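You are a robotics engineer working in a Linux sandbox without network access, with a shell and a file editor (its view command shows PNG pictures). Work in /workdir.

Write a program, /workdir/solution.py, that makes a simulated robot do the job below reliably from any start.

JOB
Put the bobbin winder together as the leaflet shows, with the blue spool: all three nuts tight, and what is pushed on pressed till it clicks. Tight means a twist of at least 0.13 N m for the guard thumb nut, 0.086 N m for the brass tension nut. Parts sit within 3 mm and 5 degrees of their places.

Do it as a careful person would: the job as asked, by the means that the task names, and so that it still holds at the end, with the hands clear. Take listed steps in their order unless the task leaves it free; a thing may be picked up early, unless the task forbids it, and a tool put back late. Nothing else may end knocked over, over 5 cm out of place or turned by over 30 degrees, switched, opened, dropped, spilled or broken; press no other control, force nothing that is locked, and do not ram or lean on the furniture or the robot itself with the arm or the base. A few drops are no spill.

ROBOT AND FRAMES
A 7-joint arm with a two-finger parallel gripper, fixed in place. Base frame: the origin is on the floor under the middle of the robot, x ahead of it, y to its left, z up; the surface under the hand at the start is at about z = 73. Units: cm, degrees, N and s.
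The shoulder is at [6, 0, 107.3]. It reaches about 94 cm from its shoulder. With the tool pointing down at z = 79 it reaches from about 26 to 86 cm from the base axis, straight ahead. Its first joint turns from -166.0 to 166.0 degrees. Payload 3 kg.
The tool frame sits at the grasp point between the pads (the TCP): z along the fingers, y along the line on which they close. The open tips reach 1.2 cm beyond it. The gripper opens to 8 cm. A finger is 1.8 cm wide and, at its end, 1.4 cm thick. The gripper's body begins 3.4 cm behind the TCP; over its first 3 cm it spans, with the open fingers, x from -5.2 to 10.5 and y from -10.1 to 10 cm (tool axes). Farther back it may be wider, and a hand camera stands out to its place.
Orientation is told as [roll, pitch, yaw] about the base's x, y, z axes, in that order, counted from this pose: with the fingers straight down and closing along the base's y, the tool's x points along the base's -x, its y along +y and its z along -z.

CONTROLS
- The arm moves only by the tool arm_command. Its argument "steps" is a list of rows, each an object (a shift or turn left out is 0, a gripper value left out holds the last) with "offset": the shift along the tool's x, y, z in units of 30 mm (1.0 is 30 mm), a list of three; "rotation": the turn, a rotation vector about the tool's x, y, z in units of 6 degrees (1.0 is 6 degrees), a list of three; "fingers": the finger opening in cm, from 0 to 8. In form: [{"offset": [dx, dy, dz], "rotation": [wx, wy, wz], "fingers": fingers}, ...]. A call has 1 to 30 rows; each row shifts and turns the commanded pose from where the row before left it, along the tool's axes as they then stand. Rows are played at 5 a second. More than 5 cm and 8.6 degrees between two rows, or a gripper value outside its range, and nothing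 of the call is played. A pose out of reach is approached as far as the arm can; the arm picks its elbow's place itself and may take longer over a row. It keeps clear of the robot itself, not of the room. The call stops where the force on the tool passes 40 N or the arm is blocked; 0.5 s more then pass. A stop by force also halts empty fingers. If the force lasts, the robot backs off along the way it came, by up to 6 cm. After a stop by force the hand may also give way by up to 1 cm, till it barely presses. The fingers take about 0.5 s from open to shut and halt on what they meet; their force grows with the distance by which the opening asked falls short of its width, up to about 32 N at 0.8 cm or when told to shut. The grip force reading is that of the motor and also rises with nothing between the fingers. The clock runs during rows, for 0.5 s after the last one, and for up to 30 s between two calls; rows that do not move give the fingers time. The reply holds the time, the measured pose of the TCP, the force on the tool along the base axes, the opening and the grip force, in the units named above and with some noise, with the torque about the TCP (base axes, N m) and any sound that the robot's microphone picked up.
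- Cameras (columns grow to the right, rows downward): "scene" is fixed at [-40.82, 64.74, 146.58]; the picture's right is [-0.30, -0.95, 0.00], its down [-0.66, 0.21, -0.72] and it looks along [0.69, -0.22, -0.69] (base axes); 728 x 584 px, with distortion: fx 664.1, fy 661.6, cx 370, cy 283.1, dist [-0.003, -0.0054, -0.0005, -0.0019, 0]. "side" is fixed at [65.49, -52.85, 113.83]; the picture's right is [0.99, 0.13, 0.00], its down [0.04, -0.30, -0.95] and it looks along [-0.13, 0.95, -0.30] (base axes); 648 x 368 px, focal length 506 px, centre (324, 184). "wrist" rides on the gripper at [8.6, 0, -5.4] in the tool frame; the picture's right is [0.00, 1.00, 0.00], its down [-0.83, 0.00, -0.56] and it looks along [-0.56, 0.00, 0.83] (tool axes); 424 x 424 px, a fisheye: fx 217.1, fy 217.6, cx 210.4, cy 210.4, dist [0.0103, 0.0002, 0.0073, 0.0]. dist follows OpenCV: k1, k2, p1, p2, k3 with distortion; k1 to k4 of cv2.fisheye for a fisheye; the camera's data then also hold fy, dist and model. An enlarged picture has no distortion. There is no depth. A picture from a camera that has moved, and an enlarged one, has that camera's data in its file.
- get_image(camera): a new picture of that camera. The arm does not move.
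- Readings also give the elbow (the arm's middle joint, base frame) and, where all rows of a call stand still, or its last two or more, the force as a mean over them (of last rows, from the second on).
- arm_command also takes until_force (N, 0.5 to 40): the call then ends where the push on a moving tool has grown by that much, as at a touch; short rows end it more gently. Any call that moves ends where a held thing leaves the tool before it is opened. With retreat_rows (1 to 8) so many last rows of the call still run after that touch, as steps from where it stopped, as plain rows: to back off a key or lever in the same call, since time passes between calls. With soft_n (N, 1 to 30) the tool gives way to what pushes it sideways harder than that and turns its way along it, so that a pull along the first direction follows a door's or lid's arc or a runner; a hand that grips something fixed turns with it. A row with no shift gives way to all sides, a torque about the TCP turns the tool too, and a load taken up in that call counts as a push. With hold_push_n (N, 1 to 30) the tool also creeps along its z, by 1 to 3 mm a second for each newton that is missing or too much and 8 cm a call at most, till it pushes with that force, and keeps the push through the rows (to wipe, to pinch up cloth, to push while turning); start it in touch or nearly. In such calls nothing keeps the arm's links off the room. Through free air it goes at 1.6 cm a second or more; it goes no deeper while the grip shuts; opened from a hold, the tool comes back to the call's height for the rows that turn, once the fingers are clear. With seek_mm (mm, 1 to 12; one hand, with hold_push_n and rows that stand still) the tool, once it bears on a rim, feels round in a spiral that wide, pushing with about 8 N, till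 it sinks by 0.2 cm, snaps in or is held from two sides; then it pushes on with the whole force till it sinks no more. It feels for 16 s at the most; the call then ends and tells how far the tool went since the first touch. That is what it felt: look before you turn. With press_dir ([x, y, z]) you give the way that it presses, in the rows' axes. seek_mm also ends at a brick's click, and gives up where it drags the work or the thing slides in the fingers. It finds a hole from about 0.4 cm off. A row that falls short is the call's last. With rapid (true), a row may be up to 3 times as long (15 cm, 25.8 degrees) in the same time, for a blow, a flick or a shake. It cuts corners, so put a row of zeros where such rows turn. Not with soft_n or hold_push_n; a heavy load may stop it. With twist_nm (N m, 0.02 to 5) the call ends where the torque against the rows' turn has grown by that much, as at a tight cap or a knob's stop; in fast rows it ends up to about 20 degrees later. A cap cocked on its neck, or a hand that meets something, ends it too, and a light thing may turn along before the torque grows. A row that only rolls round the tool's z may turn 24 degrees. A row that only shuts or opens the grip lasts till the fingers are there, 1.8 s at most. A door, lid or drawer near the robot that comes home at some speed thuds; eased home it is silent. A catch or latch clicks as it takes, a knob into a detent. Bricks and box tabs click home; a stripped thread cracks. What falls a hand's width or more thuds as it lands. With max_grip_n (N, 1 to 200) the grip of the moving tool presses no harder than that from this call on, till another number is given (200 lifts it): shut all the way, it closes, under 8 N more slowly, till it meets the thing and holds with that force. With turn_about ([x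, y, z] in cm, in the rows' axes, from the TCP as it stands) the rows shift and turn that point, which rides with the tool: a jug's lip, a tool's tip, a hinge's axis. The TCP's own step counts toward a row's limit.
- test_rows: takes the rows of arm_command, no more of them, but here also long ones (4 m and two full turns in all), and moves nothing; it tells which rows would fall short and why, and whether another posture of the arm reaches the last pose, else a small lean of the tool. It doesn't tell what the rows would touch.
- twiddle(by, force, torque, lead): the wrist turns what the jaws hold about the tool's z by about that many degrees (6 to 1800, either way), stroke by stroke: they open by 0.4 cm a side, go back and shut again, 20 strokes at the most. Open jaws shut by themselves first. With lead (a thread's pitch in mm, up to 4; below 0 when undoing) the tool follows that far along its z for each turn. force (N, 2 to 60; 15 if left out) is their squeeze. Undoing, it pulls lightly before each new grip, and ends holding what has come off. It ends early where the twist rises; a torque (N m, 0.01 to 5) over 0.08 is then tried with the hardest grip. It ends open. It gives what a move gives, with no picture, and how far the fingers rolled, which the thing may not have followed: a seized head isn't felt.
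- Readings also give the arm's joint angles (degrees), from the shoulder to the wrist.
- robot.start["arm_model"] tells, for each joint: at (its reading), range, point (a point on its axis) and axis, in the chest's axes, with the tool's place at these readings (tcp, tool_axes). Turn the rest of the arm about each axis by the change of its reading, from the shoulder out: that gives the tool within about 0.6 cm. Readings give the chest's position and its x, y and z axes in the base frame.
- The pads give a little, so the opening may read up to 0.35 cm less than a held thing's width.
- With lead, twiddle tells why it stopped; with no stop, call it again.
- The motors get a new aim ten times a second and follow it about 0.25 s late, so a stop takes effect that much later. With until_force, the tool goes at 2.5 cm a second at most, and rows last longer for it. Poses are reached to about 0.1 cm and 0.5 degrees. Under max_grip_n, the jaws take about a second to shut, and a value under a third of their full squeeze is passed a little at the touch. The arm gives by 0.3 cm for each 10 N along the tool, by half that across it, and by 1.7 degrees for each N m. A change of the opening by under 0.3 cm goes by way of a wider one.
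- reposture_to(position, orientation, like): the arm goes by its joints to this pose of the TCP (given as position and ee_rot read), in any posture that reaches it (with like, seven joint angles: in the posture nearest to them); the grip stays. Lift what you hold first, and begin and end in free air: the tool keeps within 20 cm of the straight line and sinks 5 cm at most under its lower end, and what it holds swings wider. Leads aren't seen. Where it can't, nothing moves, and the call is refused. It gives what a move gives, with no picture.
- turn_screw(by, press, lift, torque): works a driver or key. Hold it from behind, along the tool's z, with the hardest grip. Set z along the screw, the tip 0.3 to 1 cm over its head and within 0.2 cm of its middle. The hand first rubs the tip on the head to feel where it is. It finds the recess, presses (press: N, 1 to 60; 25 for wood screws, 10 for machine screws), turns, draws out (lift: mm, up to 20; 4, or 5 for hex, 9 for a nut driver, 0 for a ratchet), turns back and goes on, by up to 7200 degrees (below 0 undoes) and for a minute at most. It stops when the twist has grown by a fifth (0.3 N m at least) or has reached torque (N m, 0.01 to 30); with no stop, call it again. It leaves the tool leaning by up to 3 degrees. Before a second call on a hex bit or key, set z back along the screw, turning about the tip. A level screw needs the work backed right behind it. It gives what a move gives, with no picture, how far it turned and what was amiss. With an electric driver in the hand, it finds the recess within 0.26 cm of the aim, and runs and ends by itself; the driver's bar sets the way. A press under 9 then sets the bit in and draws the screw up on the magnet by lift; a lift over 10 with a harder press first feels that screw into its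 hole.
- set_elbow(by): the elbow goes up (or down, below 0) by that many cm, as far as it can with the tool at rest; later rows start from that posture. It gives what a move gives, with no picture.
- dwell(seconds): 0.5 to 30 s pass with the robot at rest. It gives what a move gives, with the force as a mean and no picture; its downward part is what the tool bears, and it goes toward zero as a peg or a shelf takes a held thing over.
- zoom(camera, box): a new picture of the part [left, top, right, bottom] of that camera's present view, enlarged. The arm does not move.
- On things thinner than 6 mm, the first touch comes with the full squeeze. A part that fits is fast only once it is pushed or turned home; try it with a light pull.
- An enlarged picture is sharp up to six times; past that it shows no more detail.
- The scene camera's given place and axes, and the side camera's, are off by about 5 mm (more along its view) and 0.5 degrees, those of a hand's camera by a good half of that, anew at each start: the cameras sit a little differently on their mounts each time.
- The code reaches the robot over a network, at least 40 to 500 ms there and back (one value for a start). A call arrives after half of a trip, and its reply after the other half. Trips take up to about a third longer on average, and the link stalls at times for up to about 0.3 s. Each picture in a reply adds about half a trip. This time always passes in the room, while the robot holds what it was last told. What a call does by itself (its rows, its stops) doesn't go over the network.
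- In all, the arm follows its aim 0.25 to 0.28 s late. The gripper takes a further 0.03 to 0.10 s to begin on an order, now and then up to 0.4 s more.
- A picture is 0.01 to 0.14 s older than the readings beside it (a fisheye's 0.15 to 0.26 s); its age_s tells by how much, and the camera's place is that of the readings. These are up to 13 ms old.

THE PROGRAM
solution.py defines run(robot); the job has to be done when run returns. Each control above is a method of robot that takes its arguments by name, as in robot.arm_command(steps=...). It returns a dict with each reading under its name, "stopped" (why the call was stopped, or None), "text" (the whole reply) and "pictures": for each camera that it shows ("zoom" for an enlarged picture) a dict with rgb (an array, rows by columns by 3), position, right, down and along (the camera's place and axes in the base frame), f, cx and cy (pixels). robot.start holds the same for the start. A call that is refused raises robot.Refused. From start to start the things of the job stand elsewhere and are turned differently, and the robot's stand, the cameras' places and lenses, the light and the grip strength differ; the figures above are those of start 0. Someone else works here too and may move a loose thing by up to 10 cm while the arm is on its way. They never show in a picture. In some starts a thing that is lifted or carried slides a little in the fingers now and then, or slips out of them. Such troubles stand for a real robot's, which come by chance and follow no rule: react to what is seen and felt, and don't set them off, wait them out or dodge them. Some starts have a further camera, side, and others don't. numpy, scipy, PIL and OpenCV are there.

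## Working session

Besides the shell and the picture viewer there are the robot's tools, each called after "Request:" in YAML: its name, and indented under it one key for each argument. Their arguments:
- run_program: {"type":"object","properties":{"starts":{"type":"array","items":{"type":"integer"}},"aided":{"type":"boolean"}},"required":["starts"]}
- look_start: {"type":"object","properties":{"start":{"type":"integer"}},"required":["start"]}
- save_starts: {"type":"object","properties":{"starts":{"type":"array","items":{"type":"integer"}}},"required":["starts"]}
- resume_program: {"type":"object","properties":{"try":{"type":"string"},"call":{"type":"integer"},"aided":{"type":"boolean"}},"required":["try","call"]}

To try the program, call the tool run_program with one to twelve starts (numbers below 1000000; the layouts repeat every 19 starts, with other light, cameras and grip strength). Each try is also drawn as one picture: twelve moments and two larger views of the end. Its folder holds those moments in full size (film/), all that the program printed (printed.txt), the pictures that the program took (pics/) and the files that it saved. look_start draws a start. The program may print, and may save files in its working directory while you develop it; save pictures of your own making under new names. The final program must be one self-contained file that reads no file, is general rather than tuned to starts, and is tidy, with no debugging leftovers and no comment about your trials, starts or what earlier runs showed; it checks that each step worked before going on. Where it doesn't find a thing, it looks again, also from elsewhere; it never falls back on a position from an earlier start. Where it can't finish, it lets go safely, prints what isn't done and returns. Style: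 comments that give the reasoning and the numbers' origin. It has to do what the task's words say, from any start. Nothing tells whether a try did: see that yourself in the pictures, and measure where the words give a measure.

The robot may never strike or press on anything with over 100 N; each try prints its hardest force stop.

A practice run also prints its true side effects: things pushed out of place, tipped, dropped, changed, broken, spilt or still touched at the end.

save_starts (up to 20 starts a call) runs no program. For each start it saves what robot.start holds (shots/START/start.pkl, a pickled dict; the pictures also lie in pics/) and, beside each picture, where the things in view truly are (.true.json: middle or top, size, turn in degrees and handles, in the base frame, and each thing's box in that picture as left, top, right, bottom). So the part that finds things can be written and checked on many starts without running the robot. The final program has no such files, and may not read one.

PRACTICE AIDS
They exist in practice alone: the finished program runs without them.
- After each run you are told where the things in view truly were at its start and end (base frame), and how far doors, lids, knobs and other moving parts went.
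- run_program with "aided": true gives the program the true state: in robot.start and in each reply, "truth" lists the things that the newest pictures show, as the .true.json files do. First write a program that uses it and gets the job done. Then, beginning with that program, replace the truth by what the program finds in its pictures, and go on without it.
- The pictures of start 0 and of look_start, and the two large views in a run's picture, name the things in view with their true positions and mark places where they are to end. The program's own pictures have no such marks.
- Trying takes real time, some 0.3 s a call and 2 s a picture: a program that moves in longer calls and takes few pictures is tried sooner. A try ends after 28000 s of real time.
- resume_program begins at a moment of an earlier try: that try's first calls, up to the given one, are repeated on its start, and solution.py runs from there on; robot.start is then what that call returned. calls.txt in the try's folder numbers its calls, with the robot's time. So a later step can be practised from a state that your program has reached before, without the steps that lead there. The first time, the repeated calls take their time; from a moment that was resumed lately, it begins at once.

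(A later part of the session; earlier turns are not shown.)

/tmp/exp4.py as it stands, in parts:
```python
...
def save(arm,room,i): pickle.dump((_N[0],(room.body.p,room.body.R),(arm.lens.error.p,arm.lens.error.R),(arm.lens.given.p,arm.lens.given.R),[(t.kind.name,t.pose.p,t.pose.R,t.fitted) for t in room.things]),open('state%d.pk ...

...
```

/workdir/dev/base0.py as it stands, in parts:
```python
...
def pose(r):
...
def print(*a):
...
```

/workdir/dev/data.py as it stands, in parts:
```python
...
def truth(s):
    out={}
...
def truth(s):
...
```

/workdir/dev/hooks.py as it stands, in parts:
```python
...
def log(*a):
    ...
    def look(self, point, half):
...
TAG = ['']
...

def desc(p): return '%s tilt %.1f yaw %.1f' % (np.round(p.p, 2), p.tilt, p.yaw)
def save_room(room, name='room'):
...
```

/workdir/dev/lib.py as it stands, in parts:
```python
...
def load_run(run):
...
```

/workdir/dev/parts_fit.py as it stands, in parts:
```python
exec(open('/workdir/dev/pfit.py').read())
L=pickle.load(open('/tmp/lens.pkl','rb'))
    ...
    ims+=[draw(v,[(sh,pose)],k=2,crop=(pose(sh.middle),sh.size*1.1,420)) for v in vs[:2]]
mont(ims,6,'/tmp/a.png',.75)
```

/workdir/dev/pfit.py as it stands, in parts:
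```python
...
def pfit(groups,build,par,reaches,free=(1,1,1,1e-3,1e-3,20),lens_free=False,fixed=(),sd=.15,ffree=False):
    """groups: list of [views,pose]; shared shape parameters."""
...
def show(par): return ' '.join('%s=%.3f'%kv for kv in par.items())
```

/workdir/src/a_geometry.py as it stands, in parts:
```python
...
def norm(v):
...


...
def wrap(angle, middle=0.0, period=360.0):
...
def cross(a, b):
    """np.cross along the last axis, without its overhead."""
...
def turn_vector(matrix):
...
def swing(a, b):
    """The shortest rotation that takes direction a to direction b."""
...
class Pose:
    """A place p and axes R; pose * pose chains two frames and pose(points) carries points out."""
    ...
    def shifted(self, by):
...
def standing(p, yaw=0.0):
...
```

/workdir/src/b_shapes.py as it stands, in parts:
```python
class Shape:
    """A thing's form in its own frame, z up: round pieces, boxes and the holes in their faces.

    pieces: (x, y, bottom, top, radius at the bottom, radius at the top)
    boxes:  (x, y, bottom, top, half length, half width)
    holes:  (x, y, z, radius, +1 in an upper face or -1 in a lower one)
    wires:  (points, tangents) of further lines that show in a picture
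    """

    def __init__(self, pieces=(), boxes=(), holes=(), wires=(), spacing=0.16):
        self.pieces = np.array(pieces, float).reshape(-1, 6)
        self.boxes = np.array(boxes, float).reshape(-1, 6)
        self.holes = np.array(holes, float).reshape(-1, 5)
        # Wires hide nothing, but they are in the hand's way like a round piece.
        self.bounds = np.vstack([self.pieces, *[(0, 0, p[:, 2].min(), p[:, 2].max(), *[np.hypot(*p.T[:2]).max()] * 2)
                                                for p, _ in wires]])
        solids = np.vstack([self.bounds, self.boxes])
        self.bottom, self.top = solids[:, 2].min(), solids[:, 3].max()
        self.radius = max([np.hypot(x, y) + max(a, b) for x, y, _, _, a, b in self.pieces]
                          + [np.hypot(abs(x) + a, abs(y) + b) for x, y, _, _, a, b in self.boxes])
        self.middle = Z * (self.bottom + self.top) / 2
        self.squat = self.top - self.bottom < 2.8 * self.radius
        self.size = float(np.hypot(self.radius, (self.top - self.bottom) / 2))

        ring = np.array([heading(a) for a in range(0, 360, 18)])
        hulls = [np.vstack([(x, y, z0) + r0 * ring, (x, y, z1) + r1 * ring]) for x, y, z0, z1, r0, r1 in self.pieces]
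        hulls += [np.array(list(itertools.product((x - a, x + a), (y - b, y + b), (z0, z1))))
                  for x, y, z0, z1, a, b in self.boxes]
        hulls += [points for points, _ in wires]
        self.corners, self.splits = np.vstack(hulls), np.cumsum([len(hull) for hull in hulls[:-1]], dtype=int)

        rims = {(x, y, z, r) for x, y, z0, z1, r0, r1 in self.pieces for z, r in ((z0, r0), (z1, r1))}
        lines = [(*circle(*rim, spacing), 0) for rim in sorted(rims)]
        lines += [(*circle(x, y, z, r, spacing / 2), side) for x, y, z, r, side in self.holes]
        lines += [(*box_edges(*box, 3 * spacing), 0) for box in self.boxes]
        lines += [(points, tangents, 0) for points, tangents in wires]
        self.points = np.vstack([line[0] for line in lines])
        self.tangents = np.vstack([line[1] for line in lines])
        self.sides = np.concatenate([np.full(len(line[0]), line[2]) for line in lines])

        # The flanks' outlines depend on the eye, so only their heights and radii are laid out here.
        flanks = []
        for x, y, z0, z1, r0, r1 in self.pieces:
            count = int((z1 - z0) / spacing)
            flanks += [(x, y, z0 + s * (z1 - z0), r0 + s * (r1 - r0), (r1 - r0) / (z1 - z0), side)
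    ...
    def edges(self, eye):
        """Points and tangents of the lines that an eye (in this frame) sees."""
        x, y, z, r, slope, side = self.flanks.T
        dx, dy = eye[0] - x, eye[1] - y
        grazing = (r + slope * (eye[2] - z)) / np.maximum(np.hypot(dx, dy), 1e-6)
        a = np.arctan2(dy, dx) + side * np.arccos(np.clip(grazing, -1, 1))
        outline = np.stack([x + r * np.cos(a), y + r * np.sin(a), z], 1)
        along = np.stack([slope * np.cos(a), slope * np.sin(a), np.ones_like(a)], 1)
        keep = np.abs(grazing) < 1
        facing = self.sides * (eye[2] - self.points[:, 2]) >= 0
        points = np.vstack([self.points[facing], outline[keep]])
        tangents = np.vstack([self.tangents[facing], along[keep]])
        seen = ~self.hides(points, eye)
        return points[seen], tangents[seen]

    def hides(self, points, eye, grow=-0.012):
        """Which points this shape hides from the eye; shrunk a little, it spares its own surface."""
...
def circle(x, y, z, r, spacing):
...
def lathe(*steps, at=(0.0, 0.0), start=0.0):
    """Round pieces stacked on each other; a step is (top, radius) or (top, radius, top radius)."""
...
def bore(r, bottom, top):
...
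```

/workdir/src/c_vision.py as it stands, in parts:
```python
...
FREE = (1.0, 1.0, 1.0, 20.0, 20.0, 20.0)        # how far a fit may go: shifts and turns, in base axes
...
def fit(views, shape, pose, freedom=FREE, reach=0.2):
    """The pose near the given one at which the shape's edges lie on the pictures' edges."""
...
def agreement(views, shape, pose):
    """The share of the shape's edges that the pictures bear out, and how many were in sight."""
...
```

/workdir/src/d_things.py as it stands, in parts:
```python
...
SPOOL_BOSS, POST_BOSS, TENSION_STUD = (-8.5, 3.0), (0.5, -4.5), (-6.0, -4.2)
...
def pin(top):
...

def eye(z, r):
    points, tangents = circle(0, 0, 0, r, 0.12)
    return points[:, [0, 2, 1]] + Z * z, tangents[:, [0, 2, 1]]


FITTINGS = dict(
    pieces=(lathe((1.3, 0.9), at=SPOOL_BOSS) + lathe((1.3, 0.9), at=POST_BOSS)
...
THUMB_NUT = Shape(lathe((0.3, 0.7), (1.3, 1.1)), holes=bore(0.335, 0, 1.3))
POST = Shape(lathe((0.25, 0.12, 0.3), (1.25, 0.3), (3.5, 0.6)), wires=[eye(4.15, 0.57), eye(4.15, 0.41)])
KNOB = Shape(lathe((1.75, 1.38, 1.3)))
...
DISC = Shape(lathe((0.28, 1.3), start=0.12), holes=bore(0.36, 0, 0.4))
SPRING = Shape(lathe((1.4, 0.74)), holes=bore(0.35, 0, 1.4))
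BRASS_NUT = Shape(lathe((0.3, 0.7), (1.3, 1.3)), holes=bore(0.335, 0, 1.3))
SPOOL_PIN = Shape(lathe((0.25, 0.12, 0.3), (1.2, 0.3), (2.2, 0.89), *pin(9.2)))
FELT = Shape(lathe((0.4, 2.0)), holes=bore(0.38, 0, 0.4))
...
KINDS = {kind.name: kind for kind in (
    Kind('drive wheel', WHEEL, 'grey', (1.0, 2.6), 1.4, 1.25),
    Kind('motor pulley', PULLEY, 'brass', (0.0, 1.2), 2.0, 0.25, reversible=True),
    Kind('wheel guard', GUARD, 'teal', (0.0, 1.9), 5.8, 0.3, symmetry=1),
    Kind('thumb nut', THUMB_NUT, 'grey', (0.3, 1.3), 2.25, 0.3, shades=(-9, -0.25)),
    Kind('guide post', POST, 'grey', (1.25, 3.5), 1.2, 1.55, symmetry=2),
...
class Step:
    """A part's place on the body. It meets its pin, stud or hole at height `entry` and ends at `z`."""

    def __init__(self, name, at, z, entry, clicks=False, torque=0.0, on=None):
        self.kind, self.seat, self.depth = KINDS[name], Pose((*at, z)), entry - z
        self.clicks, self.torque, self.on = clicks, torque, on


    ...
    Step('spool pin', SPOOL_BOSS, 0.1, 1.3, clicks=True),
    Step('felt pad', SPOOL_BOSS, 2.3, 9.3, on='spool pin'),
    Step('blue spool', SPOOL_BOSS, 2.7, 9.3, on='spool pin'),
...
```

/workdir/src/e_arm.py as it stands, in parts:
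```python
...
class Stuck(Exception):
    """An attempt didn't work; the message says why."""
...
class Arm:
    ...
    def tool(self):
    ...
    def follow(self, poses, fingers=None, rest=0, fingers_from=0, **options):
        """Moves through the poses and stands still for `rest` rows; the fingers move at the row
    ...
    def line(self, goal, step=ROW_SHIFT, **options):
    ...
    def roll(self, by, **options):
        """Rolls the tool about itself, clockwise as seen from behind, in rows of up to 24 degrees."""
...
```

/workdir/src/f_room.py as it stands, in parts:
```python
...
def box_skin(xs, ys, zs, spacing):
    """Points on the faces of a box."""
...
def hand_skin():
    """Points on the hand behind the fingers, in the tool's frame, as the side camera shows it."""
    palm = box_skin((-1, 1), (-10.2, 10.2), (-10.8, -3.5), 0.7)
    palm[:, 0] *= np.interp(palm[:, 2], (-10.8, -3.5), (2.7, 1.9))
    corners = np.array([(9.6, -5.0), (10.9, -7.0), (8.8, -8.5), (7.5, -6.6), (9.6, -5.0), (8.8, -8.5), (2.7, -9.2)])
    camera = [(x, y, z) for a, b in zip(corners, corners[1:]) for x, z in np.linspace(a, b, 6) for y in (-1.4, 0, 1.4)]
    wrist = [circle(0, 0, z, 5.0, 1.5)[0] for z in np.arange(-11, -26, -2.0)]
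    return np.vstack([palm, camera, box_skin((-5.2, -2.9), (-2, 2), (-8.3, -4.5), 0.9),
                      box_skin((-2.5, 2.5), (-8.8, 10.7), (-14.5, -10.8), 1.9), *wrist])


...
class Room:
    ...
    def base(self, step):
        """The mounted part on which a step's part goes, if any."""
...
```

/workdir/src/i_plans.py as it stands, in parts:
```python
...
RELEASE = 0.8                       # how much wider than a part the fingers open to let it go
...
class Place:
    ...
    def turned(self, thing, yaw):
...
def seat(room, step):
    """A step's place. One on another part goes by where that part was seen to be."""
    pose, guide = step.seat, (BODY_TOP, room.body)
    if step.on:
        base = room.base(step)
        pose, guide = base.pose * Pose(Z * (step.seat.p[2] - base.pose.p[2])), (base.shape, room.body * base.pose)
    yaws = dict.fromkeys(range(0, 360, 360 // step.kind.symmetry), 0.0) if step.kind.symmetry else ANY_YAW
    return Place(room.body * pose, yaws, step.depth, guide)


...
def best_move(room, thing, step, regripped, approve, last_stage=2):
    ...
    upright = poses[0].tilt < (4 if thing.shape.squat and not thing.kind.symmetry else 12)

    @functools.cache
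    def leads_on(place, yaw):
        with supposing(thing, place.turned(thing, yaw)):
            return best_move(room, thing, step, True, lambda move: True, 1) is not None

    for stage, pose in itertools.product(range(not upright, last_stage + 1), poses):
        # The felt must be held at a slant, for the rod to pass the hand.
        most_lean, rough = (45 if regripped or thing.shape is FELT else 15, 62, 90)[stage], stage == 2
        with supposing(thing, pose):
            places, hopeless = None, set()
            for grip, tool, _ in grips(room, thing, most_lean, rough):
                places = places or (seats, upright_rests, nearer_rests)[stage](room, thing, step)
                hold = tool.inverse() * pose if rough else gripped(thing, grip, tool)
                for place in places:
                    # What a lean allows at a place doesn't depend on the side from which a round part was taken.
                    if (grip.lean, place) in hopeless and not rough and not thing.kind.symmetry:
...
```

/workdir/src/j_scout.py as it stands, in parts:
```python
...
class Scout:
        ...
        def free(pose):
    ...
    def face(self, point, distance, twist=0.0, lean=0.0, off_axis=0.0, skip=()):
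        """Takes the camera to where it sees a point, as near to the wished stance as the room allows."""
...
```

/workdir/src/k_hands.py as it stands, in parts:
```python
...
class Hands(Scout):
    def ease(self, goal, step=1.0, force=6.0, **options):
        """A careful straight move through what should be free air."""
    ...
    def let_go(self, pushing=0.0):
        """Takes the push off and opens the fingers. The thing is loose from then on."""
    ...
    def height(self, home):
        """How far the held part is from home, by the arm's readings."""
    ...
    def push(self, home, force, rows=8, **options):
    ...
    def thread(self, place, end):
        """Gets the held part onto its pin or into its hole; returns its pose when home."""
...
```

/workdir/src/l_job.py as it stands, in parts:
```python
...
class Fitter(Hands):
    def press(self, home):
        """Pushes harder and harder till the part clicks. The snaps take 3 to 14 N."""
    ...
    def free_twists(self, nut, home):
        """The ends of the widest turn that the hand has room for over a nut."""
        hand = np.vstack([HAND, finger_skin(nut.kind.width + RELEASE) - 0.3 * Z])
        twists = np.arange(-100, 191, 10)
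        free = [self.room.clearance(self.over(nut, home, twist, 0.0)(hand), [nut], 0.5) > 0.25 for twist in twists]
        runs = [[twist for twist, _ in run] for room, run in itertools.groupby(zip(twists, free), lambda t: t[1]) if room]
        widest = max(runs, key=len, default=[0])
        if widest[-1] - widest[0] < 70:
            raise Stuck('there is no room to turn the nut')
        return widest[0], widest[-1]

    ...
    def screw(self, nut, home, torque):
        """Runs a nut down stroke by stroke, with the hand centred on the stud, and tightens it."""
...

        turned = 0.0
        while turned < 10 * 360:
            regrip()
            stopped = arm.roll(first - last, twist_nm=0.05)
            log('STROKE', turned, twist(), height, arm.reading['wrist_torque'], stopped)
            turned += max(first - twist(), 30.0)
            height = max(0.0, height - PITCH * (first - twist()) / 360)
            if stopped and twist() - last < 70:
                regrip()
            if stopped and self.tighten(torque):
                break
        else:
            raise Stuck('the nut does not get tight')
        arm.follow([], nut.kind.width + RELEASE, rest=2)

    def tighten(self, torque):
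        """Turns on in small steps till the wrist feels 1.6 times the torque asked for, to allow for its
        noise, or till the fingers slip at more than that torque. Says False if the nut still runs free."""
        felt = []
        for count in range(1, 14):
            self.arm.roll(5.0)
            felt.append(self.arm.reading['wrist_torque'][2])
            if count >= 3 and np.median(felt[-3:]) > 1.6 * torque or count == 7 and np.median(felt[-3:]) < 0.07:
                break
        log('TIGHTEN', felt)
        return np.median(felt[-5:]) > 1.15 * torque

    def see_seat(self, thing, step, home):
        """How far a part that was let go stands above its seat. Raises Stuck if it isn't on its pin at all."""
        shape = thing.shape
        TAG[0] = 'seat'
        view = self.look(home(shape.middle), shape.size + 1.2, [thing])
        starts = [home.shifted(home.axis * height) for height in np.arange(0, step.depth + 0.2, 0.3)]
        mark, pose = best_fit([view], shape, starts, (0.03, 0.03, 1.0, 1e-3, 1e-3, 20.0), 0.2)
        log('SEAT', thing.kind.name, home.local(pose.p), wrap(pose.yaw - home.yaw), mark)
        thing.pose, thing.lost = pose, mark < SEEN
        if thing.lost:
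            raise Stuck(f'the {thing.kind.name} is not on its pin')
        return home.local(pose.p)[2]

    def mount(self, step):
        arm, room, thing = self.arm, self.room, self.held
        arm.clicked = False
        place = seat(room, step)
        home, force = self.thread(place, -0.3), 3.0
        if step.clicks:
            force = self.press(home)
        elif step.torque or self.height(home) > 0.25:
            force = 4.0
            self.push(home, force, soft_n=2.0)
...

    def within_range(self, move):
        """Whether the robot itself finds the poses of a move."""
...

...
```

```bash
cd /workdir && python3 - <<'E'
def sub(p,a,b,n=1):
    s=open(p).read();assert s.count(a)>=1,(p,a);open(p,'w').write(s.replace(a,b) if n==0 else s.replace(a,b,n))
p='src/b_shapes.py'
sub(p,"    wires:  (points, tangents) of further lines that show in a picture\n","    loop:   (z, radius, the wire's radius) of a wire ring that stands on the axis, in the xz plane\n")
sub(p,"holes=(), wires=(), spacing=0.16):","holes=(), loop=None, spacing=0.16):")
sub(p,'''        # Wires hide nothing, but they are in the hand's way like a round piece.
        self.bounds = np.vstack([self.pieces, *[(0, 0, p[:, 2].min(), p[:, 2].max(), *[np.hypot(*p.T[:2]).max()] * 2)
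                                                for p, _ in wires]])
''','''        self.bounds, self.wire = self.pieces, None
        if loop:        # it hides next to nothing, but it is in the hand's way like a round piece
            z, r, thickness = loop
            points, tangents = circle(0, 0, 0, r, spacing / 2)
            self.wire = points[:, [0, 2, 1]] + Z * z, tangents[:, [0, 2, 1]], thickness
            self.bounds = np.vstack([self.pieces, (0, 0, z - r - thickness, z + r + thickness, r, r)])
''')
sub(p,"        hulls += [points for points, _ in wires]\n","        hulls += [self.wire[0]] if loop else []\n")
sub(p,"        lines += [(points, tangents, 0) for points, tangents in wires]\n","")
sub(p,'''        seen = ~self.hides(points, eye)
''','''        if self.wire:
            middle, along, thickness = self.wire
            aside = cross(along, eye - middle)
            aside *= thickness / np.linalg.norm(aside, axis=1, keepdims=True)
            points, tangents = np.vstack([points, middle + aside, middle - aside]), np.vstack([tangents, along, along])
        seen = ~self.hides(points, eye)
''')
p='src/d_things.py'
sub(p,'''def eye(z, r):
    points, tangents = circle(0, 0, 0, r, 0.12)
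    return points[:, [0, 2, 1]] + Z * z, tangents[:, [0, 2, 1]]


''','')
sub(p,"wires=[eye(4.15, 0.57), eye(4.15, 0.41)])","loop=(4.15, 0.49, 0.08))")
E
cat > /tmp/p.py <<'E'
exec(open('/workdir/dev/pfit.py').read())
import re
def groups(step,shape,yaws=None):
    G=[]
    for k,run in enumerate(('017_start3','017_start0')):
        V,lens=load_run(run);L=open(f'runs/{run}/log.txt').read()
        n0=int(re.search(r'STEP %d .*? call (\d+)'%step,L)[1]);n1=int(re.search(r'STEP %d .*? call (\d+)'%(step+1),L)[1])
        vs=[v for v in V if n0<v.n<=n1]
        pk=[v for v in vs if v.tag=='pick'];h=[v for v in vs if v.tag=='hold'][0];st=[v for v in vs if v.tag=='seat'][0]
        y=yaws[k] if yaws else (0,0,0)
        G+=[[pk,standing(pk[1].d['point']-shape.middle,y[0])],[[h],standing(h.d['point']-shape.middle,y[1])],[[st],standing(st.d['point']-shape.middle,y[2])]]
    return G
fr=(1,1,.02,.3,.3,20)
def rep(G,sh):
    for vs,p in G:
        q=fit(vs,sh,p,FREE,.1);print('  ',vs[0].tag,'yaw %.1f'%p.yaw,'agree %.2f'%agreement(vs,sh,p)[0],'free: d',vs[0].tool.R.T@(q(sh.middle)-p(sh.middle)),'tilt',vs[0].tool.R.T@turn_vector(swing(Z,q.axis)),'yaw %.1f'%q.yaw)
b=lambda p:Shape(lathe((p['c'],p['r0'],p['r1']),(p['h1'],p['r1']),(p['h2'],p['r2']),start=p['z0']),loop=(p['ez'],p['er'],p['et']))
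G=groups(5,POST,[(-146,-126,-126),(7,-29,-29)]);rep(G,POST)
par=pfit(G,b,dict(z0=0,c=.25,r0=.12,r1=.3,h1=1.25,h2=3.5,r2=.6,ez=4.15,er=.49,et=.08),[.15,.12,.1,.08,.06,.05,.05,.05],fr);print(show(par));rep(G,b(par))
b=lambda p:Shape(lathe((p['h'],p['r']),start=p['z0']),holes=bore(p['b'],0,p['h']))
G=groups(10,SPRING);rep(G,SPRING)
par=pfit(G,b,dict(z0=0,h=1.4,r=.74,b=.35),[.15,.12,.1,.08,.06,.05,.05,.05],fr);print(show(par));rep(G,b(par))
b=lambda p:Shape(lathe((p['c'],p['r0'],p['r1']),(p['h1'],p['r1']),(p['h2'],p['r2']),(p['h3']-.25,p['r3']),(p['h3'],p['r3'],.12),start=p['z0']))
G=groups(12,SPOOL_PIN);rep(G,SPOOL_PIN)
par=pfit(G,b,dict(z0=0,c=.25,r0=.12,r1=.3,h1=1.2,h2=2.2,r2=.89,h3=9.2,r3=.3),[.15,.12,.1,.08,.06,.05,.05,.05],fr);print(show(par));rep(G,b(par))
E
python3 /tmp/p.py
```

```text
   pick yaw -146.0 agree 0.55 free: d [ 0.    -0.01  -0.017] tilt [ 0.099 -0.284  0.003] yaw -147.5
   hold yaw -126.0 agree 0.51 free: d [-0.249 -0.01   0.182] tilt [-0.275  3.232  0.012] yaw -136.1
   seat yaw -126.0 agree 0.61 free: d [-0.004 -0.004 -0.024] tilt [-0.313  0.223  0.007] yaw -125.9
   pick yaw 7.0 agree 0.64 free: d [-0.02   0.005  0.041] tilt [-0.236  0.06  -0.   ] yaw 9.1
   hold yaw -29.0 agree 0.40 free: d [-0.271 -0.039  0.201] tilt [0.38  4.041 0.007] yaw -36.9
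   seat yaw -29.0 agree 0.61 free: d [ 0.009 -0.008 -0.067] tilt [ 0.311 -0.98  -0.013] yaw -29.8
z0=0.092 c=0.288 r0=0.193 r1=0.296 h1=1.304 h2=3.480 r2=0.593 ez=4.160 er=0.489 et=0.082
   pick yaw -147.7 agree 0.61 free: d [ 0.005 -0.    -0.008] tilt [ 0.09  -0.267  0.003] yaw -147.5
   hold yaw -132.5 agree 0.77 free: d [-0.023  0.     0.017] tilt [-0.266  0.104  0.001] yaw -132.6
   seat yaw -127.2 agree 0.69 free: d [ 0.039  0.003 -0.045] tilt [-0.275 -1.076  0.007] yaw -126.6
   pick yaw 9.9 agree 0.71 free: d [-0.005 -0.     0.008] tilt [-0.292  0.587  0.   ] yaw 9.7
   hold yaw -32.7 agree 0.70 free: d [-0.013  0.001  0.008] tilt [-0.081 -0.235 -0.001] yaw -32.6
   seat yaw -28.9 agree 0.71 free: d [ 0.151 -0.01  -0.196] tilt [ 0.187 -1.227 -0.012] yaw -28.6
   pick yaw 0.0 agree 0.76 free: d [-0.003  0.    -0.012] tilt [-0.056 -0.562  0.009] yaw 0.0
   hold yaw 0.0 agree 0.25 free: d [-0.158 -0.014  0.028] tilt [ 0.461 -2.945 -0.023] yaw 0.0
   seat yaw 0.0 agree 0.69 free: d [ 0.037  0.007 -0.035] tilt [ 0.072 -0.321  0.005] yaw 0.0
   pick yaw 0.0 agree 0.55 free: d [-0.024 -0.021  0.036] tilt [ 0.508 -1.035  0.002] yaw 0.0
   hold yaw 0.0 agree 0.32 free: d [-0.142 -0.038  0.077] tilt [-2.527 -0.191  0.007] yaw -0.0
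   seat yaw 0.0 agree 0.55 free: d [-0.128  0.024  0.169] tilt [-1.71  -0.205 -0.029] yaw -0.0
z0=0.080 h=1.408 r=0.741 b=0.347
   pick yaw 0.1 agree 0.82 free: d [ 0.004  0.001 -0.006] tilt [-0.176 -0.158  0.005] yaw 0.1
   hold yaw -0.7 agree 0.79 free: d [-0.004  0.002  0.004] tilt [-0.546 -0.315 -0.001] yaw -0.7
   seat yaw 0.3 agree 0.69 free: d [ 0.025  0.    -0.032] tilt [-0.152 -2.181  0.011] yaw 0.3
   pick yaw -9.8 agree 0.63 free: d [-0.    -0.007  0.001] tilt [-0.17  -0.291  0.008] yaw -9.8
   hold yaw -0.1 agree 0.83 free: d [ 0.001 -0.001 -0.001] tilt [ 0.147 -0.385 -0.001] yaw -0.1
   seat yaw -5.3 agree 0.69 free: d [ 0.043 -0.003 -0.058] tilt [-0.448 -1.98  -0.014] yaw -5.3
   pick yaw 0.0 agree 0.75 free: d [-0.023  0.001  0.042] tilt [-0.066  0.098 -0.001] yaw -0.0
   hold yaw 0.0 agree 0.69 free: d [-0.204 -0.008  0.096] tilt [-0.277  1.572  0.008] yaw 0.0
   seat yaw 0.0 agree 0.81 free: d [-0.111 -0.018  0.142] tilt [ 0.06   0.462 -0.   ] yaw 0.0
   pick yaw 0.0 agree 0.70 free: d [-0.081  0.009  0.156] tilt [-0.056  0.57  -0.006] yaw 0.0
   hold yaw 0.0 agree 0.43 free: d [-0.273 -0.046  0.142] tilt [-0.231  2.313  0.013] yaw 0.0
   seat yaw 0.0 agree 0.77 free: d [-0.02  -0.006  0.04 ] tilt [-0.1   -0.314  0.004] yaw 0.0
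z0=-0.029 c=0.155 r0=0.175 r1=0.266 h1=1.198 h2=2.055 r2=0.893 h3=9.182 r3=0.297
   pick yaw -0.5 agree 0.80 free: d [ 0.002  0.    -0.004] tilt [-0.062 -0.106  0.002] yaw -0.5
   hold yaw -9.0 agree 0.80 free: d [ 0.025  0.001 -0.008] tilt [-0.232 -0.959 -0.003] yaw -9.0
   seat yaw 2.1 agree 0.86 free: d [ 0.034  0.001 -0.035] tilt [ 0.09  -0.745 -0.001] yaw 2.1
   pick yaw 0.7 agree 0.77 free: d [-0.011  0.001  0.017] tilt [-0.07   0.229 -0.002] yaw 0.7
   hold yaw 2.9 agree 0.76 free: d [-0.029  0.001  0.017] tilt [-0.263  0.584  0.004] yaw 2.9
   seat yaw -2.1 agree 0.83 free: d [ 0.028 -0.001 -0.029] tilt [-0.09  -0.675  0.004] yaw -2.1
```

```bash
cd /workdir && cat > dev/ed.py <<'E'
def sub(p,a,b,n=1):
    p='/workdir/'+p;s=open(p).read();assert s.count(a)>=1,(p,a);open(p,'w').write(s.replace(a,b) if n==0 else s.replace(a,b,n))
def cut(p,a,b,new):
    """replace from marker a up to (not including) marker b"""
    p='/workdir/'+p;s=open(p).read();i=s.index(a);j=s.index(b,i+1) if b else len(s);open(p,'w').write(s[:i]+new+s[j:])
E
python3 - <<'E'
exec(open('/workdir/dev/ed.py').read())
p='src/d_things.py'
sub(p,"POST = Shape(lathe((0.25, 0.12, 0.3), (1.25, 0.3), (3.5, 0.6)), loop=(4.15, 0.49, 0.08))","POST = Shape(lathe((0.29, 0.19, 0.3), (1.3, 0.3), (3.48, 0.595), start=0.08), loop=(4.16, 0.49, 0.08))")
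sub(p,"SPRING = Shape(lathe((1.4, 0.74)), holes","SPRING = Shape(lathe((1.4, 0.74), start=0.08), holes")
sub(p,"SPOOL_PIN = Shape(lathe((0.25, 0.12, 0.3), (1.2, 0.3), (2.2, 0.89), *pin(9.2)))","SPOOL_PIN = Shape(lathe((0.17, 0.17, 0.27), (1.2, 0.27), (2.06, 0.89), *pin(9.19)))")
sub(p,'''    """A part's place on the body. It meets its pin, stud or hole at height `entry` and ends at `z`."""

    def __init__(self, name, at, z, entry, clicks=False, torque=0.0, on=None):
        self.kind, self.seat, self.depth = KINDS[name], Pose((*at, z)), entry - z
        self.clicks, self.torque, self.on = clicks, torque, on
''','''    """A part's place on the body. It meets its pin, stud or hole at height `entry` and ends at `z`. Where the
    pin would meet the palm, the hand lets go `short` of that, and the part slides down the rest by itself."""

    def __init__(self, name, at, z, entry, clicks=False, torque=0.0, on=None, short=0.0):
        self.kind, self.seat, self.depth = KINDS[name], Pose((*at, z)), entry - z - short
        self.clicks, self.torque, self.on, self.short = clicks, torque, on, short
''')
sub(p,"Step('felt pad', SPOOL_BOSS, 2.3, 9.3, on='spool pin')","Step('felt pad', SPOOL_BOSS, 2.3, 9.3, on='spool pin', short=3.3)")
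p='src/i_plans.py'
sub(p,"Pose(Z * (step.seat.p[2] - base.pose.p[2]))","Pose(Z * (step.seat.p[2] + step.short - base.pose.p[2]))")
sub(p,'''        # The felt must be held at a slant, for the rod to pass the hand.
        most_lean, rough = (45 if regripped or thing.shape is FELT else 15, 62, 90)[stage], stage == 2''','''        most_lean, rough = (45 if regripped else 15, 62, 90)[stage], stage == 2''')
p='src/f_room.py'
sub(p,'''    palm = box_skin((-1, 1), (-10.2, 10.2), (-10.8, -3.5), 0.7)
    palm[:, 0] *= np.interp(palm[:, 2], (-10.8, -3.5), (2.7, 1.9))''','''    palm = box_skin((-1.9, 1.9), (-10.2, 10.2), (-10.8, -3.5), 0.7)
    palm[:, 0] *= np.interp(palm[:, 2], (-10.8, -3.5), (2.7 / 1.9, 1.0))''')
p='src/l_job.py'
cut(p,"    def tighten(","    def see_seat",'''    def tighten(self, torque):
        """Turns on in steps of 5 degrees, each worth about 0.04 N m, till the wrist feels well over the
        torque asked for or the fingers slip. One reading scatters by 0.05 N m, so means are taken.
        Says False if the nut still runs free."""
        felt = []
        for count in range(1, 17):
            self.arm.roll(5.0)
            felt.append(self.arm.reading['wrist_torque'][2])
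            if count >= 4 and np.mean(felt[-4:]) > torque + 0.06 or count == 10 and np.mean(felt[-4:]) < 0.04:
                break
        log('TIGHTEN', felt)
        return np.mean(felt[-4:]) > torque + 0.06 or len(felt) == 16 and np.mean(felt[-8:]) > torque + 0.02

''')
sub(p,"if stopped and twist() - last < 70:","if stopped and twist() - last < 80:")
sub(p,"if widest[-1] - widest[0] < 70:","if widest[-1] - widest[0] < 80:")
sub(p,"np.arange(0, step.depth + 0.2, 0.3)","np.arange(0, step.depth + step.short + 0.2, 0.3)")
cut(p,"    def mount(","    def within_range",'''    def square(self, post, step, home, tool):
        """Turns the post in its hole till its eye faces as the leaflet shows."""
        arm = self.arm
        for _ in range(3):
            wrong = wrap(post.pose.yaw - self.room.body.yaw, 0.0, 180.0)
            log('NOTE post off by', wrong)
            if abs(wrong) < 2.0:
                return
            self.ease(tool, rest=1)
            arm.follow([], 0.0, rest=1)
            locked = arm.line(arm.aim.turned(-Z * wrong, home.p), twist_nm=0.15, rest=2)
            arm.follow([], post.kind.width + RELEASE, rest=2)
            self.ease(tool.shifted(Z * 4.5), 1.5, rest=4)
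            self.see_seat(post, step, post.pose)
            if locked:
                return

    def see_rod(self, rod):
        """Measures which way the spool pin points, from two sides."""
        views = []
        for twist in (0, 90):
            self.face(rod.middle, 19.0, twist, skip=[rod])
            TAG[0] = 'rod'
            views.append(self.look(rod.middle, 5.0, [rod]))
        rod.pose = fit(views, rod.shape, rod.pose, (0.3, 0.3, 0.1, 3.0, 3.0, 1e-3), 0.3)
        log('NOTE rod', desc(rod.pose), rod.pose.axis * 57.3, agreement(views, rod.shape, rod.pose))

    def mount(self, step):
        arm, room, thing = self.arm, self.room, self.held
        arm.clicked = False
        home, force = self.thread(seat(room, step), 0.0 if step.short else -0.3), 3.0
        if step.clicks:
            force = self.press(home)
        elif step.torque or self.height(home) > 0.25:
            force = 4.0
            self.push(home, force, soft_n=2.0)
        self.let_go(force)
        if step.torque:
            self.screw(thing, home, step.torque)
        tool, home = arm.aim, home * Pose(-Z * step.short)
        self.ease(tool.shifted(Z * 4.5), 1.5, rest=4)
        if abs(self.see_seat(thing, step, home)) > 0.2:
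            raise Stuck(f'the {thing.kind.name} is not down on its seat')
        if step.clicks and not arm.clicked:
            raise Stuck(f'the {thing.kind.name} did not click')
        if thing.shape is POST:
            self.square(thing, step, home, tool)
        if thing.shape is SPOOL_PIN:
            self.see_rod(thing)
        room.loose.remove(thing)
        thing.pose = Pose(step.seat.p, room.body.R.T @ thing.pose.R)
        room.mounted.append(thing)

''')
E
dev/build.sh dev/hooks.py; python3 dev/plantest.py 0 3 5 11 17 | cut -c1-300; free -m
```

```text
2253 solution.py
0 3s seats r<=67 wheel guard [r81 t0 L0 sh2.5]; brass nut [r63 t33 L-35 ->rest t0]; blue spool [r60 t90 L45 ->rest t0]
3 2s seats r<=63 
5 3s seats r<=64 wheel guard [r56 t0 L0 TW 12 -115]; guide post [r57 t90 L62 narrow ->rest t0]; spring [r87 t0 L25 ->rest t0]; spool cap [r71 t19 L-45 ->rest t0]
11 4s seats r<=75 wheel guard [r87 t0 L-35 sh-5.0 sk-15 ->rest t0]; guide post [r86 t90 L25 sk60 short ->rest t90 TW -9 -106] [r71 t90 L-53 ->rest t0]; bobbin [r88 t0 L-35 ->rest t0]; spool cap [r81 t23 L35 ->rest t0]
17 2s seats r<=77 guide post [r74 t90 L-62 ->rest t0]
               total        used        free      shared  buff/cache   available
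Mem:            3987         338        3524          13         347        3648
Swap:              0           0           0
```

Request:
run_program:
  starts: [1,2,4,5,6,7,8,11,12,14]

```text
start 1: the simulator could not run this start; take another

start 2: the simulator could not run this start; take another

start 4: the simulator could not run this start; take another

start 5: the simulator could not run this start; take another

start 6: the simulator could not run this start; take another

start 7: the simulator could not run this start; take another

start 8: the simulator could not run this start; take another

start 11: the simulator could not run this start; take another

start 12: the simulator could not run this start; take another

start 14: the simulator could not run this start; take another
```

```bash
cd /workdir; ls -d runs/018* runs/019* 2>/dev/null; for d in runs/018*; do echo $d $(ls $d | wc -l) $(grep -c . $d/log.txt) $(grep STEP $d/log.txt | tail -1) $(stat -c %y $d/log.txt); done; free -m; dmesg 2>/dev/null | tail -5; ps aux --sort=-%mem | head -8 | cut -c1-200
```

```text
runs/018_start1
runs/018_start11
runs/018_start12
runs/018_start14
runs/018_start2
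runs/018_start4
runs/018_start5
runs/018_start6
runs/018_start7
runs/018_start8
runs/018_start1 12 361 STEP 4 thumb nut call 250 t 569.8 cpu 96.61 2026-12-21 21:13:37.619363417 +0000
runs/018_start11 12 378 STEP 4 thumb nut call 279 t 615.0 cpu 94.47 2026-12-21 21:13:33.511236851 +0000
runs/018_start12 12 383 STEP 4 thumb nut call 252 t 530.3 cpu 96.86 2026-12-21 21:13:34.780954684 +0000
runs/018_start14 12 432 STEP 4 thumb nut call 246 t 495.2 cpu 90.92 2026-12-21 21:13:38.226574124 +0000
runs/018_start2 12 409 STEP 4 thumb nut call 266 t 521.9 cpu 77.88 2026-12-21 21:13:37.820768931 +0000
runs/018_start4 12 450 STEP 4 thumb nut call 308 t 545.8 cpu 94.23 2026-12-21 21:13:33.196768766 +0000
runs/018_start5 10 376 STEP 2 wheel guard call 135 t 305.5 cpu 92.9 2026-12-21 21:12:10.817077891 +0000
runs/018_start6 13 447 STEP 5 guide post call 320 t 577.4 cpu 91.52 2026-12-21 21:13:36.617289503 +0000
runs/018_start7 12 413 STEP 4 thumb nut call 247 t 494.0 cpu 87.92 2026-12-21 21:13:38.036768939 +0000
runs/018_start8 12 399 STEP 4 thumb nut call 244 t 482.1 cpu 91.64 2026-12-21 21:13:37.893617349 +0000
               total        used        free      shared  buff/cache   available
Mem:            3987         346        3532          13         339        3640
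Swap:              0           0           0
USER       PID %CPU %MEM    VSZ   RSS TTY      STAT START   TIME COMMAND
root         1  0.2  0.2  63044 11940 ?        S<Ll 17:24   0:28 /process_api --firecracker-init --addr 0.0.0.0:2024 --max-ws-buffer-size 32768 --block-local-connections --log-vsock-port 5002 --contro
agent      438  0.0  0.1   6240  5308 ?        Ss   17:24   0:00 bash /dev/fd/3
agent     5003  0.0  0.1   7112  4220 ?        R    21:14   0:00 ps aux --sort=-%mem
agent     4915  0.0  0.0   6240  3460 ?        S    21:14   0:00 bash /dev/fd/3
agent     5005  0.0  0.0   7696  3392 ?        S    21:14   0:00 cut -c1-200
agent     4916  4.5  0.0   5980  3232 ?        S    21:14   0:00 bash /dev/fd/3
```

```bash
cd /workdir && python3 dev/digest.py 018; ls runs/018_start1
```

```text
== 018_start1
   [4 thumb nut call 250] MEASURE thumb nut [61.94 28.95 73.88] tilt 0.0 yaw 88.4 moved [0. 0. 0.] 0.38
       RECOGNISE 0.81 [61.94 28.99 73.86] tilt 0.1 yaw 90.0
   end: 4 thumb nut call 250 | #274 t=612 
== 018_start11
   [1 motor pulley call 110] MEASURE motor pulley [44.69 31.69 73.03] tilt 0.0 yaw 90.1 moved [-0. -0. -0.] 0.42
       RECOGNISE 0.83 [44.68 31.66 73.02] tilt 0.0 yaw 90.0
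   [2 wheel guard call 136] MOVE wheel guard [89.19 25.94 73.78] tilt 0.2 yaw 81.3 r 87.14 Grip(yaw=(-8), lean=-35, shift=-5, short=0, skew=-15) [17.56 70.97 73.05] tilt 0.2 yaw 44.4 True
   [3 thumb nut call 191] TIGHTEN [-0.03, 0.05, 0.09, 0.02, -0.06, 0.16, 0.05, 0.18, 0.19, 0.32, 0.42]
   end: 4 thumb nut call 279 | #291 t=634 
== 018_start12
   [1 motor pulley call 110] MEASURE motor pulley [66.88 -1.41 73.05] tilt 0.0 yaw 90.0 moved [-0.02  0.01  0.  ] 0.43
       RECOGNISE 0.88 [66.87 -1.38 73.01] tilt 0.1 yaw 90.0
   end: 4 thumb nut call 252 | #294 t=603 
== 018_start14
   [1 motor pulley call 112] MEASURE motor pulley [83.08 31.85 73.09] tilt 0.0 yaw 90.0 moved [-0. -0. -0.] 0.4
       RECOGNISE 0.78 [83.05 31.85 73.08] tilt 0.0 yaw 90.0
   [4 thumb nut call 246] MOVE thumb nut [89.21 14.38 73.55] tilt 41.4 yaw 98.0 r 84.44 Grip(yaw=(135), lean=62, shift=0, short=0, skew=0) [71.43 11.54 74.38] tilt 41.4 yaw -117.0 True
   end: 4 thumb nut call 246 | #333 t=646 
== 018_start2
   [0 drive wheel call 83] MOVE drive wheel [68.36 29.92 73.63] tilt 11.5 yaw 90.4 r 69.17 Grip(yaw=(165), lean=0, shift=0, short=0, skew=0) [63.65 16.6  73.84] tilt 0.0 yaw -160.5 False
   [2 wheel guard call 157] BODY [-0.05  0.01  0.  ] -0.21 0.84 134
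   [3 thumb nut call 184] MEASURE thumb nut [43.63 55.09 73.04] tilt 0.0 yaw 90.1 moved [-0.  0.  0.] 0.36
       RECOGNISE 0.84 [43.63 55.11 73.06] tilt 0.1 yaw 90.0
   [4 thumb nut call 266] MEASURE thumb nut [79.77 28.43 73.04] tilt 0.0 yaw 90.2 moved [0. 0. 0.] 0.44
       RECOGNISE 0.73 [79.77 28.46 73.04] tilt 0.0 yaw 90.0
   end: 4 thumb nut call 266 | #314 t=604 
== 018_start4
   [0 drive wheel call 84] MOVE drive wheel [92.09 23.72 73.84] tilt 0.4 yaw 90.1 r 89.29 Grip(yaw=(270), lean=-45, shift=0, short=0, skew=0) [72.17 24.19 73.88] tilt 0.0 yaw -76.9 False
       #99 t=248 F [-0.8, -0.7, 0.2] gap 0.01 17.2 ['mean force: [0.39, 0.1, -0.44]', 'stopped in row 25: the held thing left the tool; the commanded pose is now the measured one']
       STUCK the hand did not arrive (stopped in row 25: the held thing left the tool; the commanded pose is now the measured one)
   [3 thumb nut call 190] TIGHTEN [-0.01, 0.03, -0.02, 0.03, 0.03, 0.18, 0.14, 0.11, 0.17, 0.22, 0.23, 0.09, 0.15, 0.01, -0.03, 0.02]
       TIGHTEN [0.26, 0.12, 0.2, 0.14, 0.05, 0.08, -0.02, -0.1, 0.0, 0.16]
   end: 4 thumb nut call 308 | #344 t=598 
== 018_start5
   [2 wheel guard call 135] HOLD wheel guard [0.   0.02 0.03] [ 0.13  0.28 -0.  ] 0.5
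       SEAT wheel guard [0.01 0.07 0.91] -0.09 0.3
       STUCK the wheel guard is not on its pin
       STUCK the wheel guard is nowhere to be seen
   end: 2 wheel guard call 135 | #269 t=540 Stopped because the wheel guard is nowhere to be seen. Not fitted: wheel guard, thumb nut, thumb nut, guide post, speed knob, bobbin, tension disc, tension disc, spring, brass nut, spool pin, felt pad, blue spool, spool cap.
== 018_start6
   [5 guide post call 320] MOVE guide post [75.04  6.85 74.4 ] tilt 90.4 yaw -178.7 r 69.38 Grip(yaw=(181), lean=62, shift=0, short=0, skew=0) [49.43 40.87 77.24] tilt 0.0 yaw -48.1 False
   end: 5 guide post call 320 | #342 t=612 
== 018_start7
   end: 4 thumb nut call 247 | #321 t=624 
== 018_start8
   end: 4 thumb nut call 244 | #307 t=585 
lens.pkl
log.txt
pics
printed.txt
room0.pkl
room1.pkl
room2.pkl
room3.pkl
room4.pkl
solution.py
start.pkl
v
```

```bash
cd /workdir && sed -n '/STEP 2/,/STUCK/p' runs/018_start5/log.txt | cut -c1-260 | sed "s/'mean force.*\]'//"; sed -n '/STEP 3/,/STEP 4/p' runs/018_start4/log.txt | grep -E 'STROKE|TIGHTEN|SEAT|GRIP|heard'| cut -c1-200
```

```text
STEP 2 wheel guard call 135 t 305.5 cpu 92.9
   #136 test True [63.48  9.76 75.41]
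   #137 test True [56.59 25.11 78.8 ]
MOVE wheel guard [63.43  9.76 73.91] tilt 1.8 yaw -158.9 r 58.25 Grip(yaw=np.float64(-248.92441483701612), lean=0, shift=0, short=0, skew=0) None False
   #138 t=311 mv {'steps': 19} f=7.40 [63.47, 9.85, 85.48] [0.6, 1.7, 21.2] F [0.2, 0.3, 0.1] gap 7.36 0.0 []
   #139 look pick [63.46  9.76 74.86] 8.0
MEASURE wheel guard [63.49  9.87 73.9 ] tilt 0.0 yaw -158.6 moved [ 0.06  0.11 -0.01] 0.52
   #140 t=312 mv {'steps': 1} f=7.40 [63.54, 9.76, 85.43] [0.0, 0.0, 21.3] F [-0.3, -0.7, -1.2] gap 7.36 0.0 
   #141 t=316 mv {'steps': 8, 'until_force': 6.0}  [63.47, 9.92, 79.77] [-0.1, 0.0, 21.3] F [0.0, -0.3, -0.3] gap 7.36 0.1 []
   #142 look pick [63.49  9.87 74.85] 8.0
MEASURE wheel guard [63.49  9.87 73.9 ] tilt 0.0 yaw -158.6 moved [-0.01 -0.   -0.  ] 0.56
   #143 t=317 mv {'steps': 1} f=7.40 [63.47, 9.92, 79.77] [0.0, 0.0, 21.3] F [0.6, 0.0, 0.2] gap 7.36 0.1 
   #144 t=319 mv {'steps': 3, 'until_force': 6.0}  [63.51, 9.93, 76.99] [-0.1, 0.0, 21.3] F [-0.1, -0.1, 0.0] gap 7.36 0.0 
   #145 t=321 mv {'steps': 5, 'until_force': 6.0}  [63.56, 9.82, 75.42] [-0.1, 0.0, 21.2] F [0.6, 0.3, 0.8] gap 7.36 0.0 
   #146 t=322 mv {'steps': 2} f=0.00 [63.52, 9.8, 75.42] [0.1, -0.1, 21.6] F [0.4, 0.1, 1.3] gap 5.76 29.8 []
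GRIP wheel guard 5.76 5.8 29.8 miss [ 0.07 -0.05  0.02] [-0.04 -0.02  0.  ]
   #147 t=324 mv {'steps': 4, 'until_force': 15.0}  [63.46, 9.78, 78.48] [0.1, -0.1, 21.6] F [0.5, 0.3, -0.8] gap 5.76 30.0 
   #148 test True [56.59 25.16 78.82]
   #149 t=329 mv {'steps': 20}  [56.56, 25.18, 86.05] [0.0, -0.2, 90.5] F [0.4, 0.2, -0.2] gap 5.76 29.8 []
   #150 look body [56.59 25.11 77.3 ] 9.0
BODY [ 0.    0.03 -0.  ] 0.05 0.52 153
   #151 t=331 mv {'steps': 5, 'until_force': 6.0}  [56.56, 25.18, 85.93] [0.0, -0.2, 90.5] F [-0.2, 0.2, 1.1] gap 5.76 30.1 []
   #152 look guide [56.59 25.14 80.9 ] 7.0
GUIDE [ 0.02 -0.   -0.  ] 0.55 202
   #153 look hold [56.56 25.13 85.36] 7.6
HOLD wheel guard [0.   0.02 0.03] [ 0.13  0.28 -0.  ] 0.5
   #154 t=332 mv {'steps': 1}  [56.56, 25.18, 85.93] [0.0, -0.2, 90.5] F [-0.4, 0.2, -0.1] gap 5.76 29.6 
   #155 t=334 mv {'steps': 4, 'until_force': 6.0}  [56.67, 25.25, 83.86] [0.0, -0.2, 90.5] F [0.8, 0.8, 0.2] gap 5.76 30.3 []
   #156 t=336 mv {'steps': 3, 'until_force': 6.0}  [56.66, 25.17, 83.28] [0.0, -0.1, 90.5] F [0.2, 0.0, -0.9] gap 5.76 30.0 []
MISS [ 0.03 -0.02  0.03]
   #157 t=340 mv {'steps': 24, 'until_force': 3.0, 'soft_n': 2.0}  [56.69, 25.16, 80.22] [0.0, -0.1, 90.5] F [0.5, -0.7, 0.0] gap 5.76 29.8 ["stopped in row 17: the force on the tool changed by as much as was asked; the commanded pose now lies on the row's lin
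SLIDE 1.37
   #158 t=342 mv {'steps': 8, 'hold_push_n': 4.0, 'press_dir': [0.0017, -0.0, 1.0], 'soft_n': 2.0}  [56.72, 25.19, 80.17] [-0.1, 0.5, 90.3] F [0.4, -0.3, 3.0] gap 5.76 30.0 []
PUSH 4.0 1.32
   #159 t=343 mv {'steps': 1}  [56.72, 25.2, 80.17] [-0.1, 0.5, 90.3] F [-0.6, -0.3, 0.6] gap 5.76 29.9 
   #160 t=344 mv {'steps': 2} f=6.76 [56.72, 25.19, 80.17] [-0.1, 0.5, 90.3] F [-0.6, 0.0, 0.0] gap 6.72 0.1 []
   #161 t=347 mv {'steps': 8, 'until_force': 6.0}  [56.55, 25.1, 84.64] [-0.1, 0.5, 90.3] F [0.0, -0.3, 0.7] gap 6.72 0.0 []
   #162 look seat [56.61 25.13 78.25] 8.2
SEAT wheel guard [0.01 0.07 0.91] -0.09 0.3
STUCK the wheel guard is not on its pin
GRIP thumb nut 1.98 2.25 22.9 miss [ 0.04  0.03 -0.01] [0. 0. 0.]
STROKE 0.0 -100.6 0.47 [0.02, 0.02, -0.04] None
STROKE 290.6 -100.4 0.38 [0.08, -0.04, 0.03] None
STROKE 581.01 -100.8 0.3 [0.02, -0.01, -0.02] None
STROKE 871.81 -101.3 0.22 [0.07, 0.0, 0.0] None
STROKE 1163.11 -100.7 0.14 [0.02, -0.01, -0.02] None
STROKE 1453.81 -100.5 0.06 [0.06, -0.06, 0.01] None
STROKE 1744.32 -100.2 0.0 [-0.08, -0.16, 0.02] None
STROKE 2034.52 54.8 0.0 [0.12, 0.06, 0.01] stopped in row 8: the torque grew by the amount asked; the commanded pose is now the measured one
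TIGHTEN [-0.01, 0.03, -0.02, 0.03, 0.03, 0.18, 0.14, 0.11, 0.17, 0.22, 0.23, 0.09, 0.15, 0.01, -0.03, 0.02]
STROKE 2169.72 188.2 0.0 [0.1, 0.05, -0.04] stopped in row 2: the torque grew by the amount asked; the commanded pose is now the measured one
TIGHTEN [0.26, 0.12, 0.2, 0.14, 0.05, 0.08, -0.02, -0.1, 0.0, 0.16]
STROKE 2199.72 185.8 0.0 [-0.11, 0.05, -0.01] stopped in row 2: the torque grew by the amount asked; the commanded pose is now the measured one
TIGHTEN [0.24, 0.24, 0.18, 0.11]
SEAT thumb nut [-0.   -0.03 -0.04] -0.0 0.81
```

```bash
cd /workdir && cat > dev/show.py <<'E'
# usage: show.py RUN n1 n2 ... -> /tmp/a.png
import sys,pickle,cv2,numpy as np
from PIL import Image
ims=[]
for a in sys.argv[2:]:
    d=pickle.load(open('/workdir/runs/%s/v/%04d.pkl'%(sys.argv[1],int(a)),'rb'));im=cv2.imdecode(d['rgb'],1);im=cv2.resize(im,(424,424))
    cv2.putText(im,a+' '+d['tag'],(4,16),0,.55,(255,255,0),1);ims.append(im)
while len(ims)>3 and len(ims)%3: ims.append(0*ims[0])
Image.fromarray(np.vstack([np.hstack(ims[i:i+3]) for i in range(0,len(ims),3)])).save('/tmp/a.png')
E
python3 dev/show.py 018_start5 139 142 150 152 153 162; python3 - <<'E'
exec(open('/workdir/dev/data.py').read())
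print([t for t in truth(5) if t['kind'] in('wheel guard','body')])
E
```

```text
[{'name': 'bobbin winder body', 'centre': [53.6, 30.2, 77.1], 'size': [25.0, 14.0, 8.2], 'yaw': -89.0, 'tilt': 0, 'foot_top_z': [73.0, 81.2], 'box': [123, 179, 246, 241], 'kind': 'body'}, {'name': 'wheel guard', 'centre': [61.7, 9.1, 74.7], 'size': [12.6, 5.8, 1.9], 'yaw': 22.0, 'tilt': 0, 'foot_top_z': [73.8, 75.7], 'box': [85, 212, 130, 257], 'kind': 'wheel guard'}]
```

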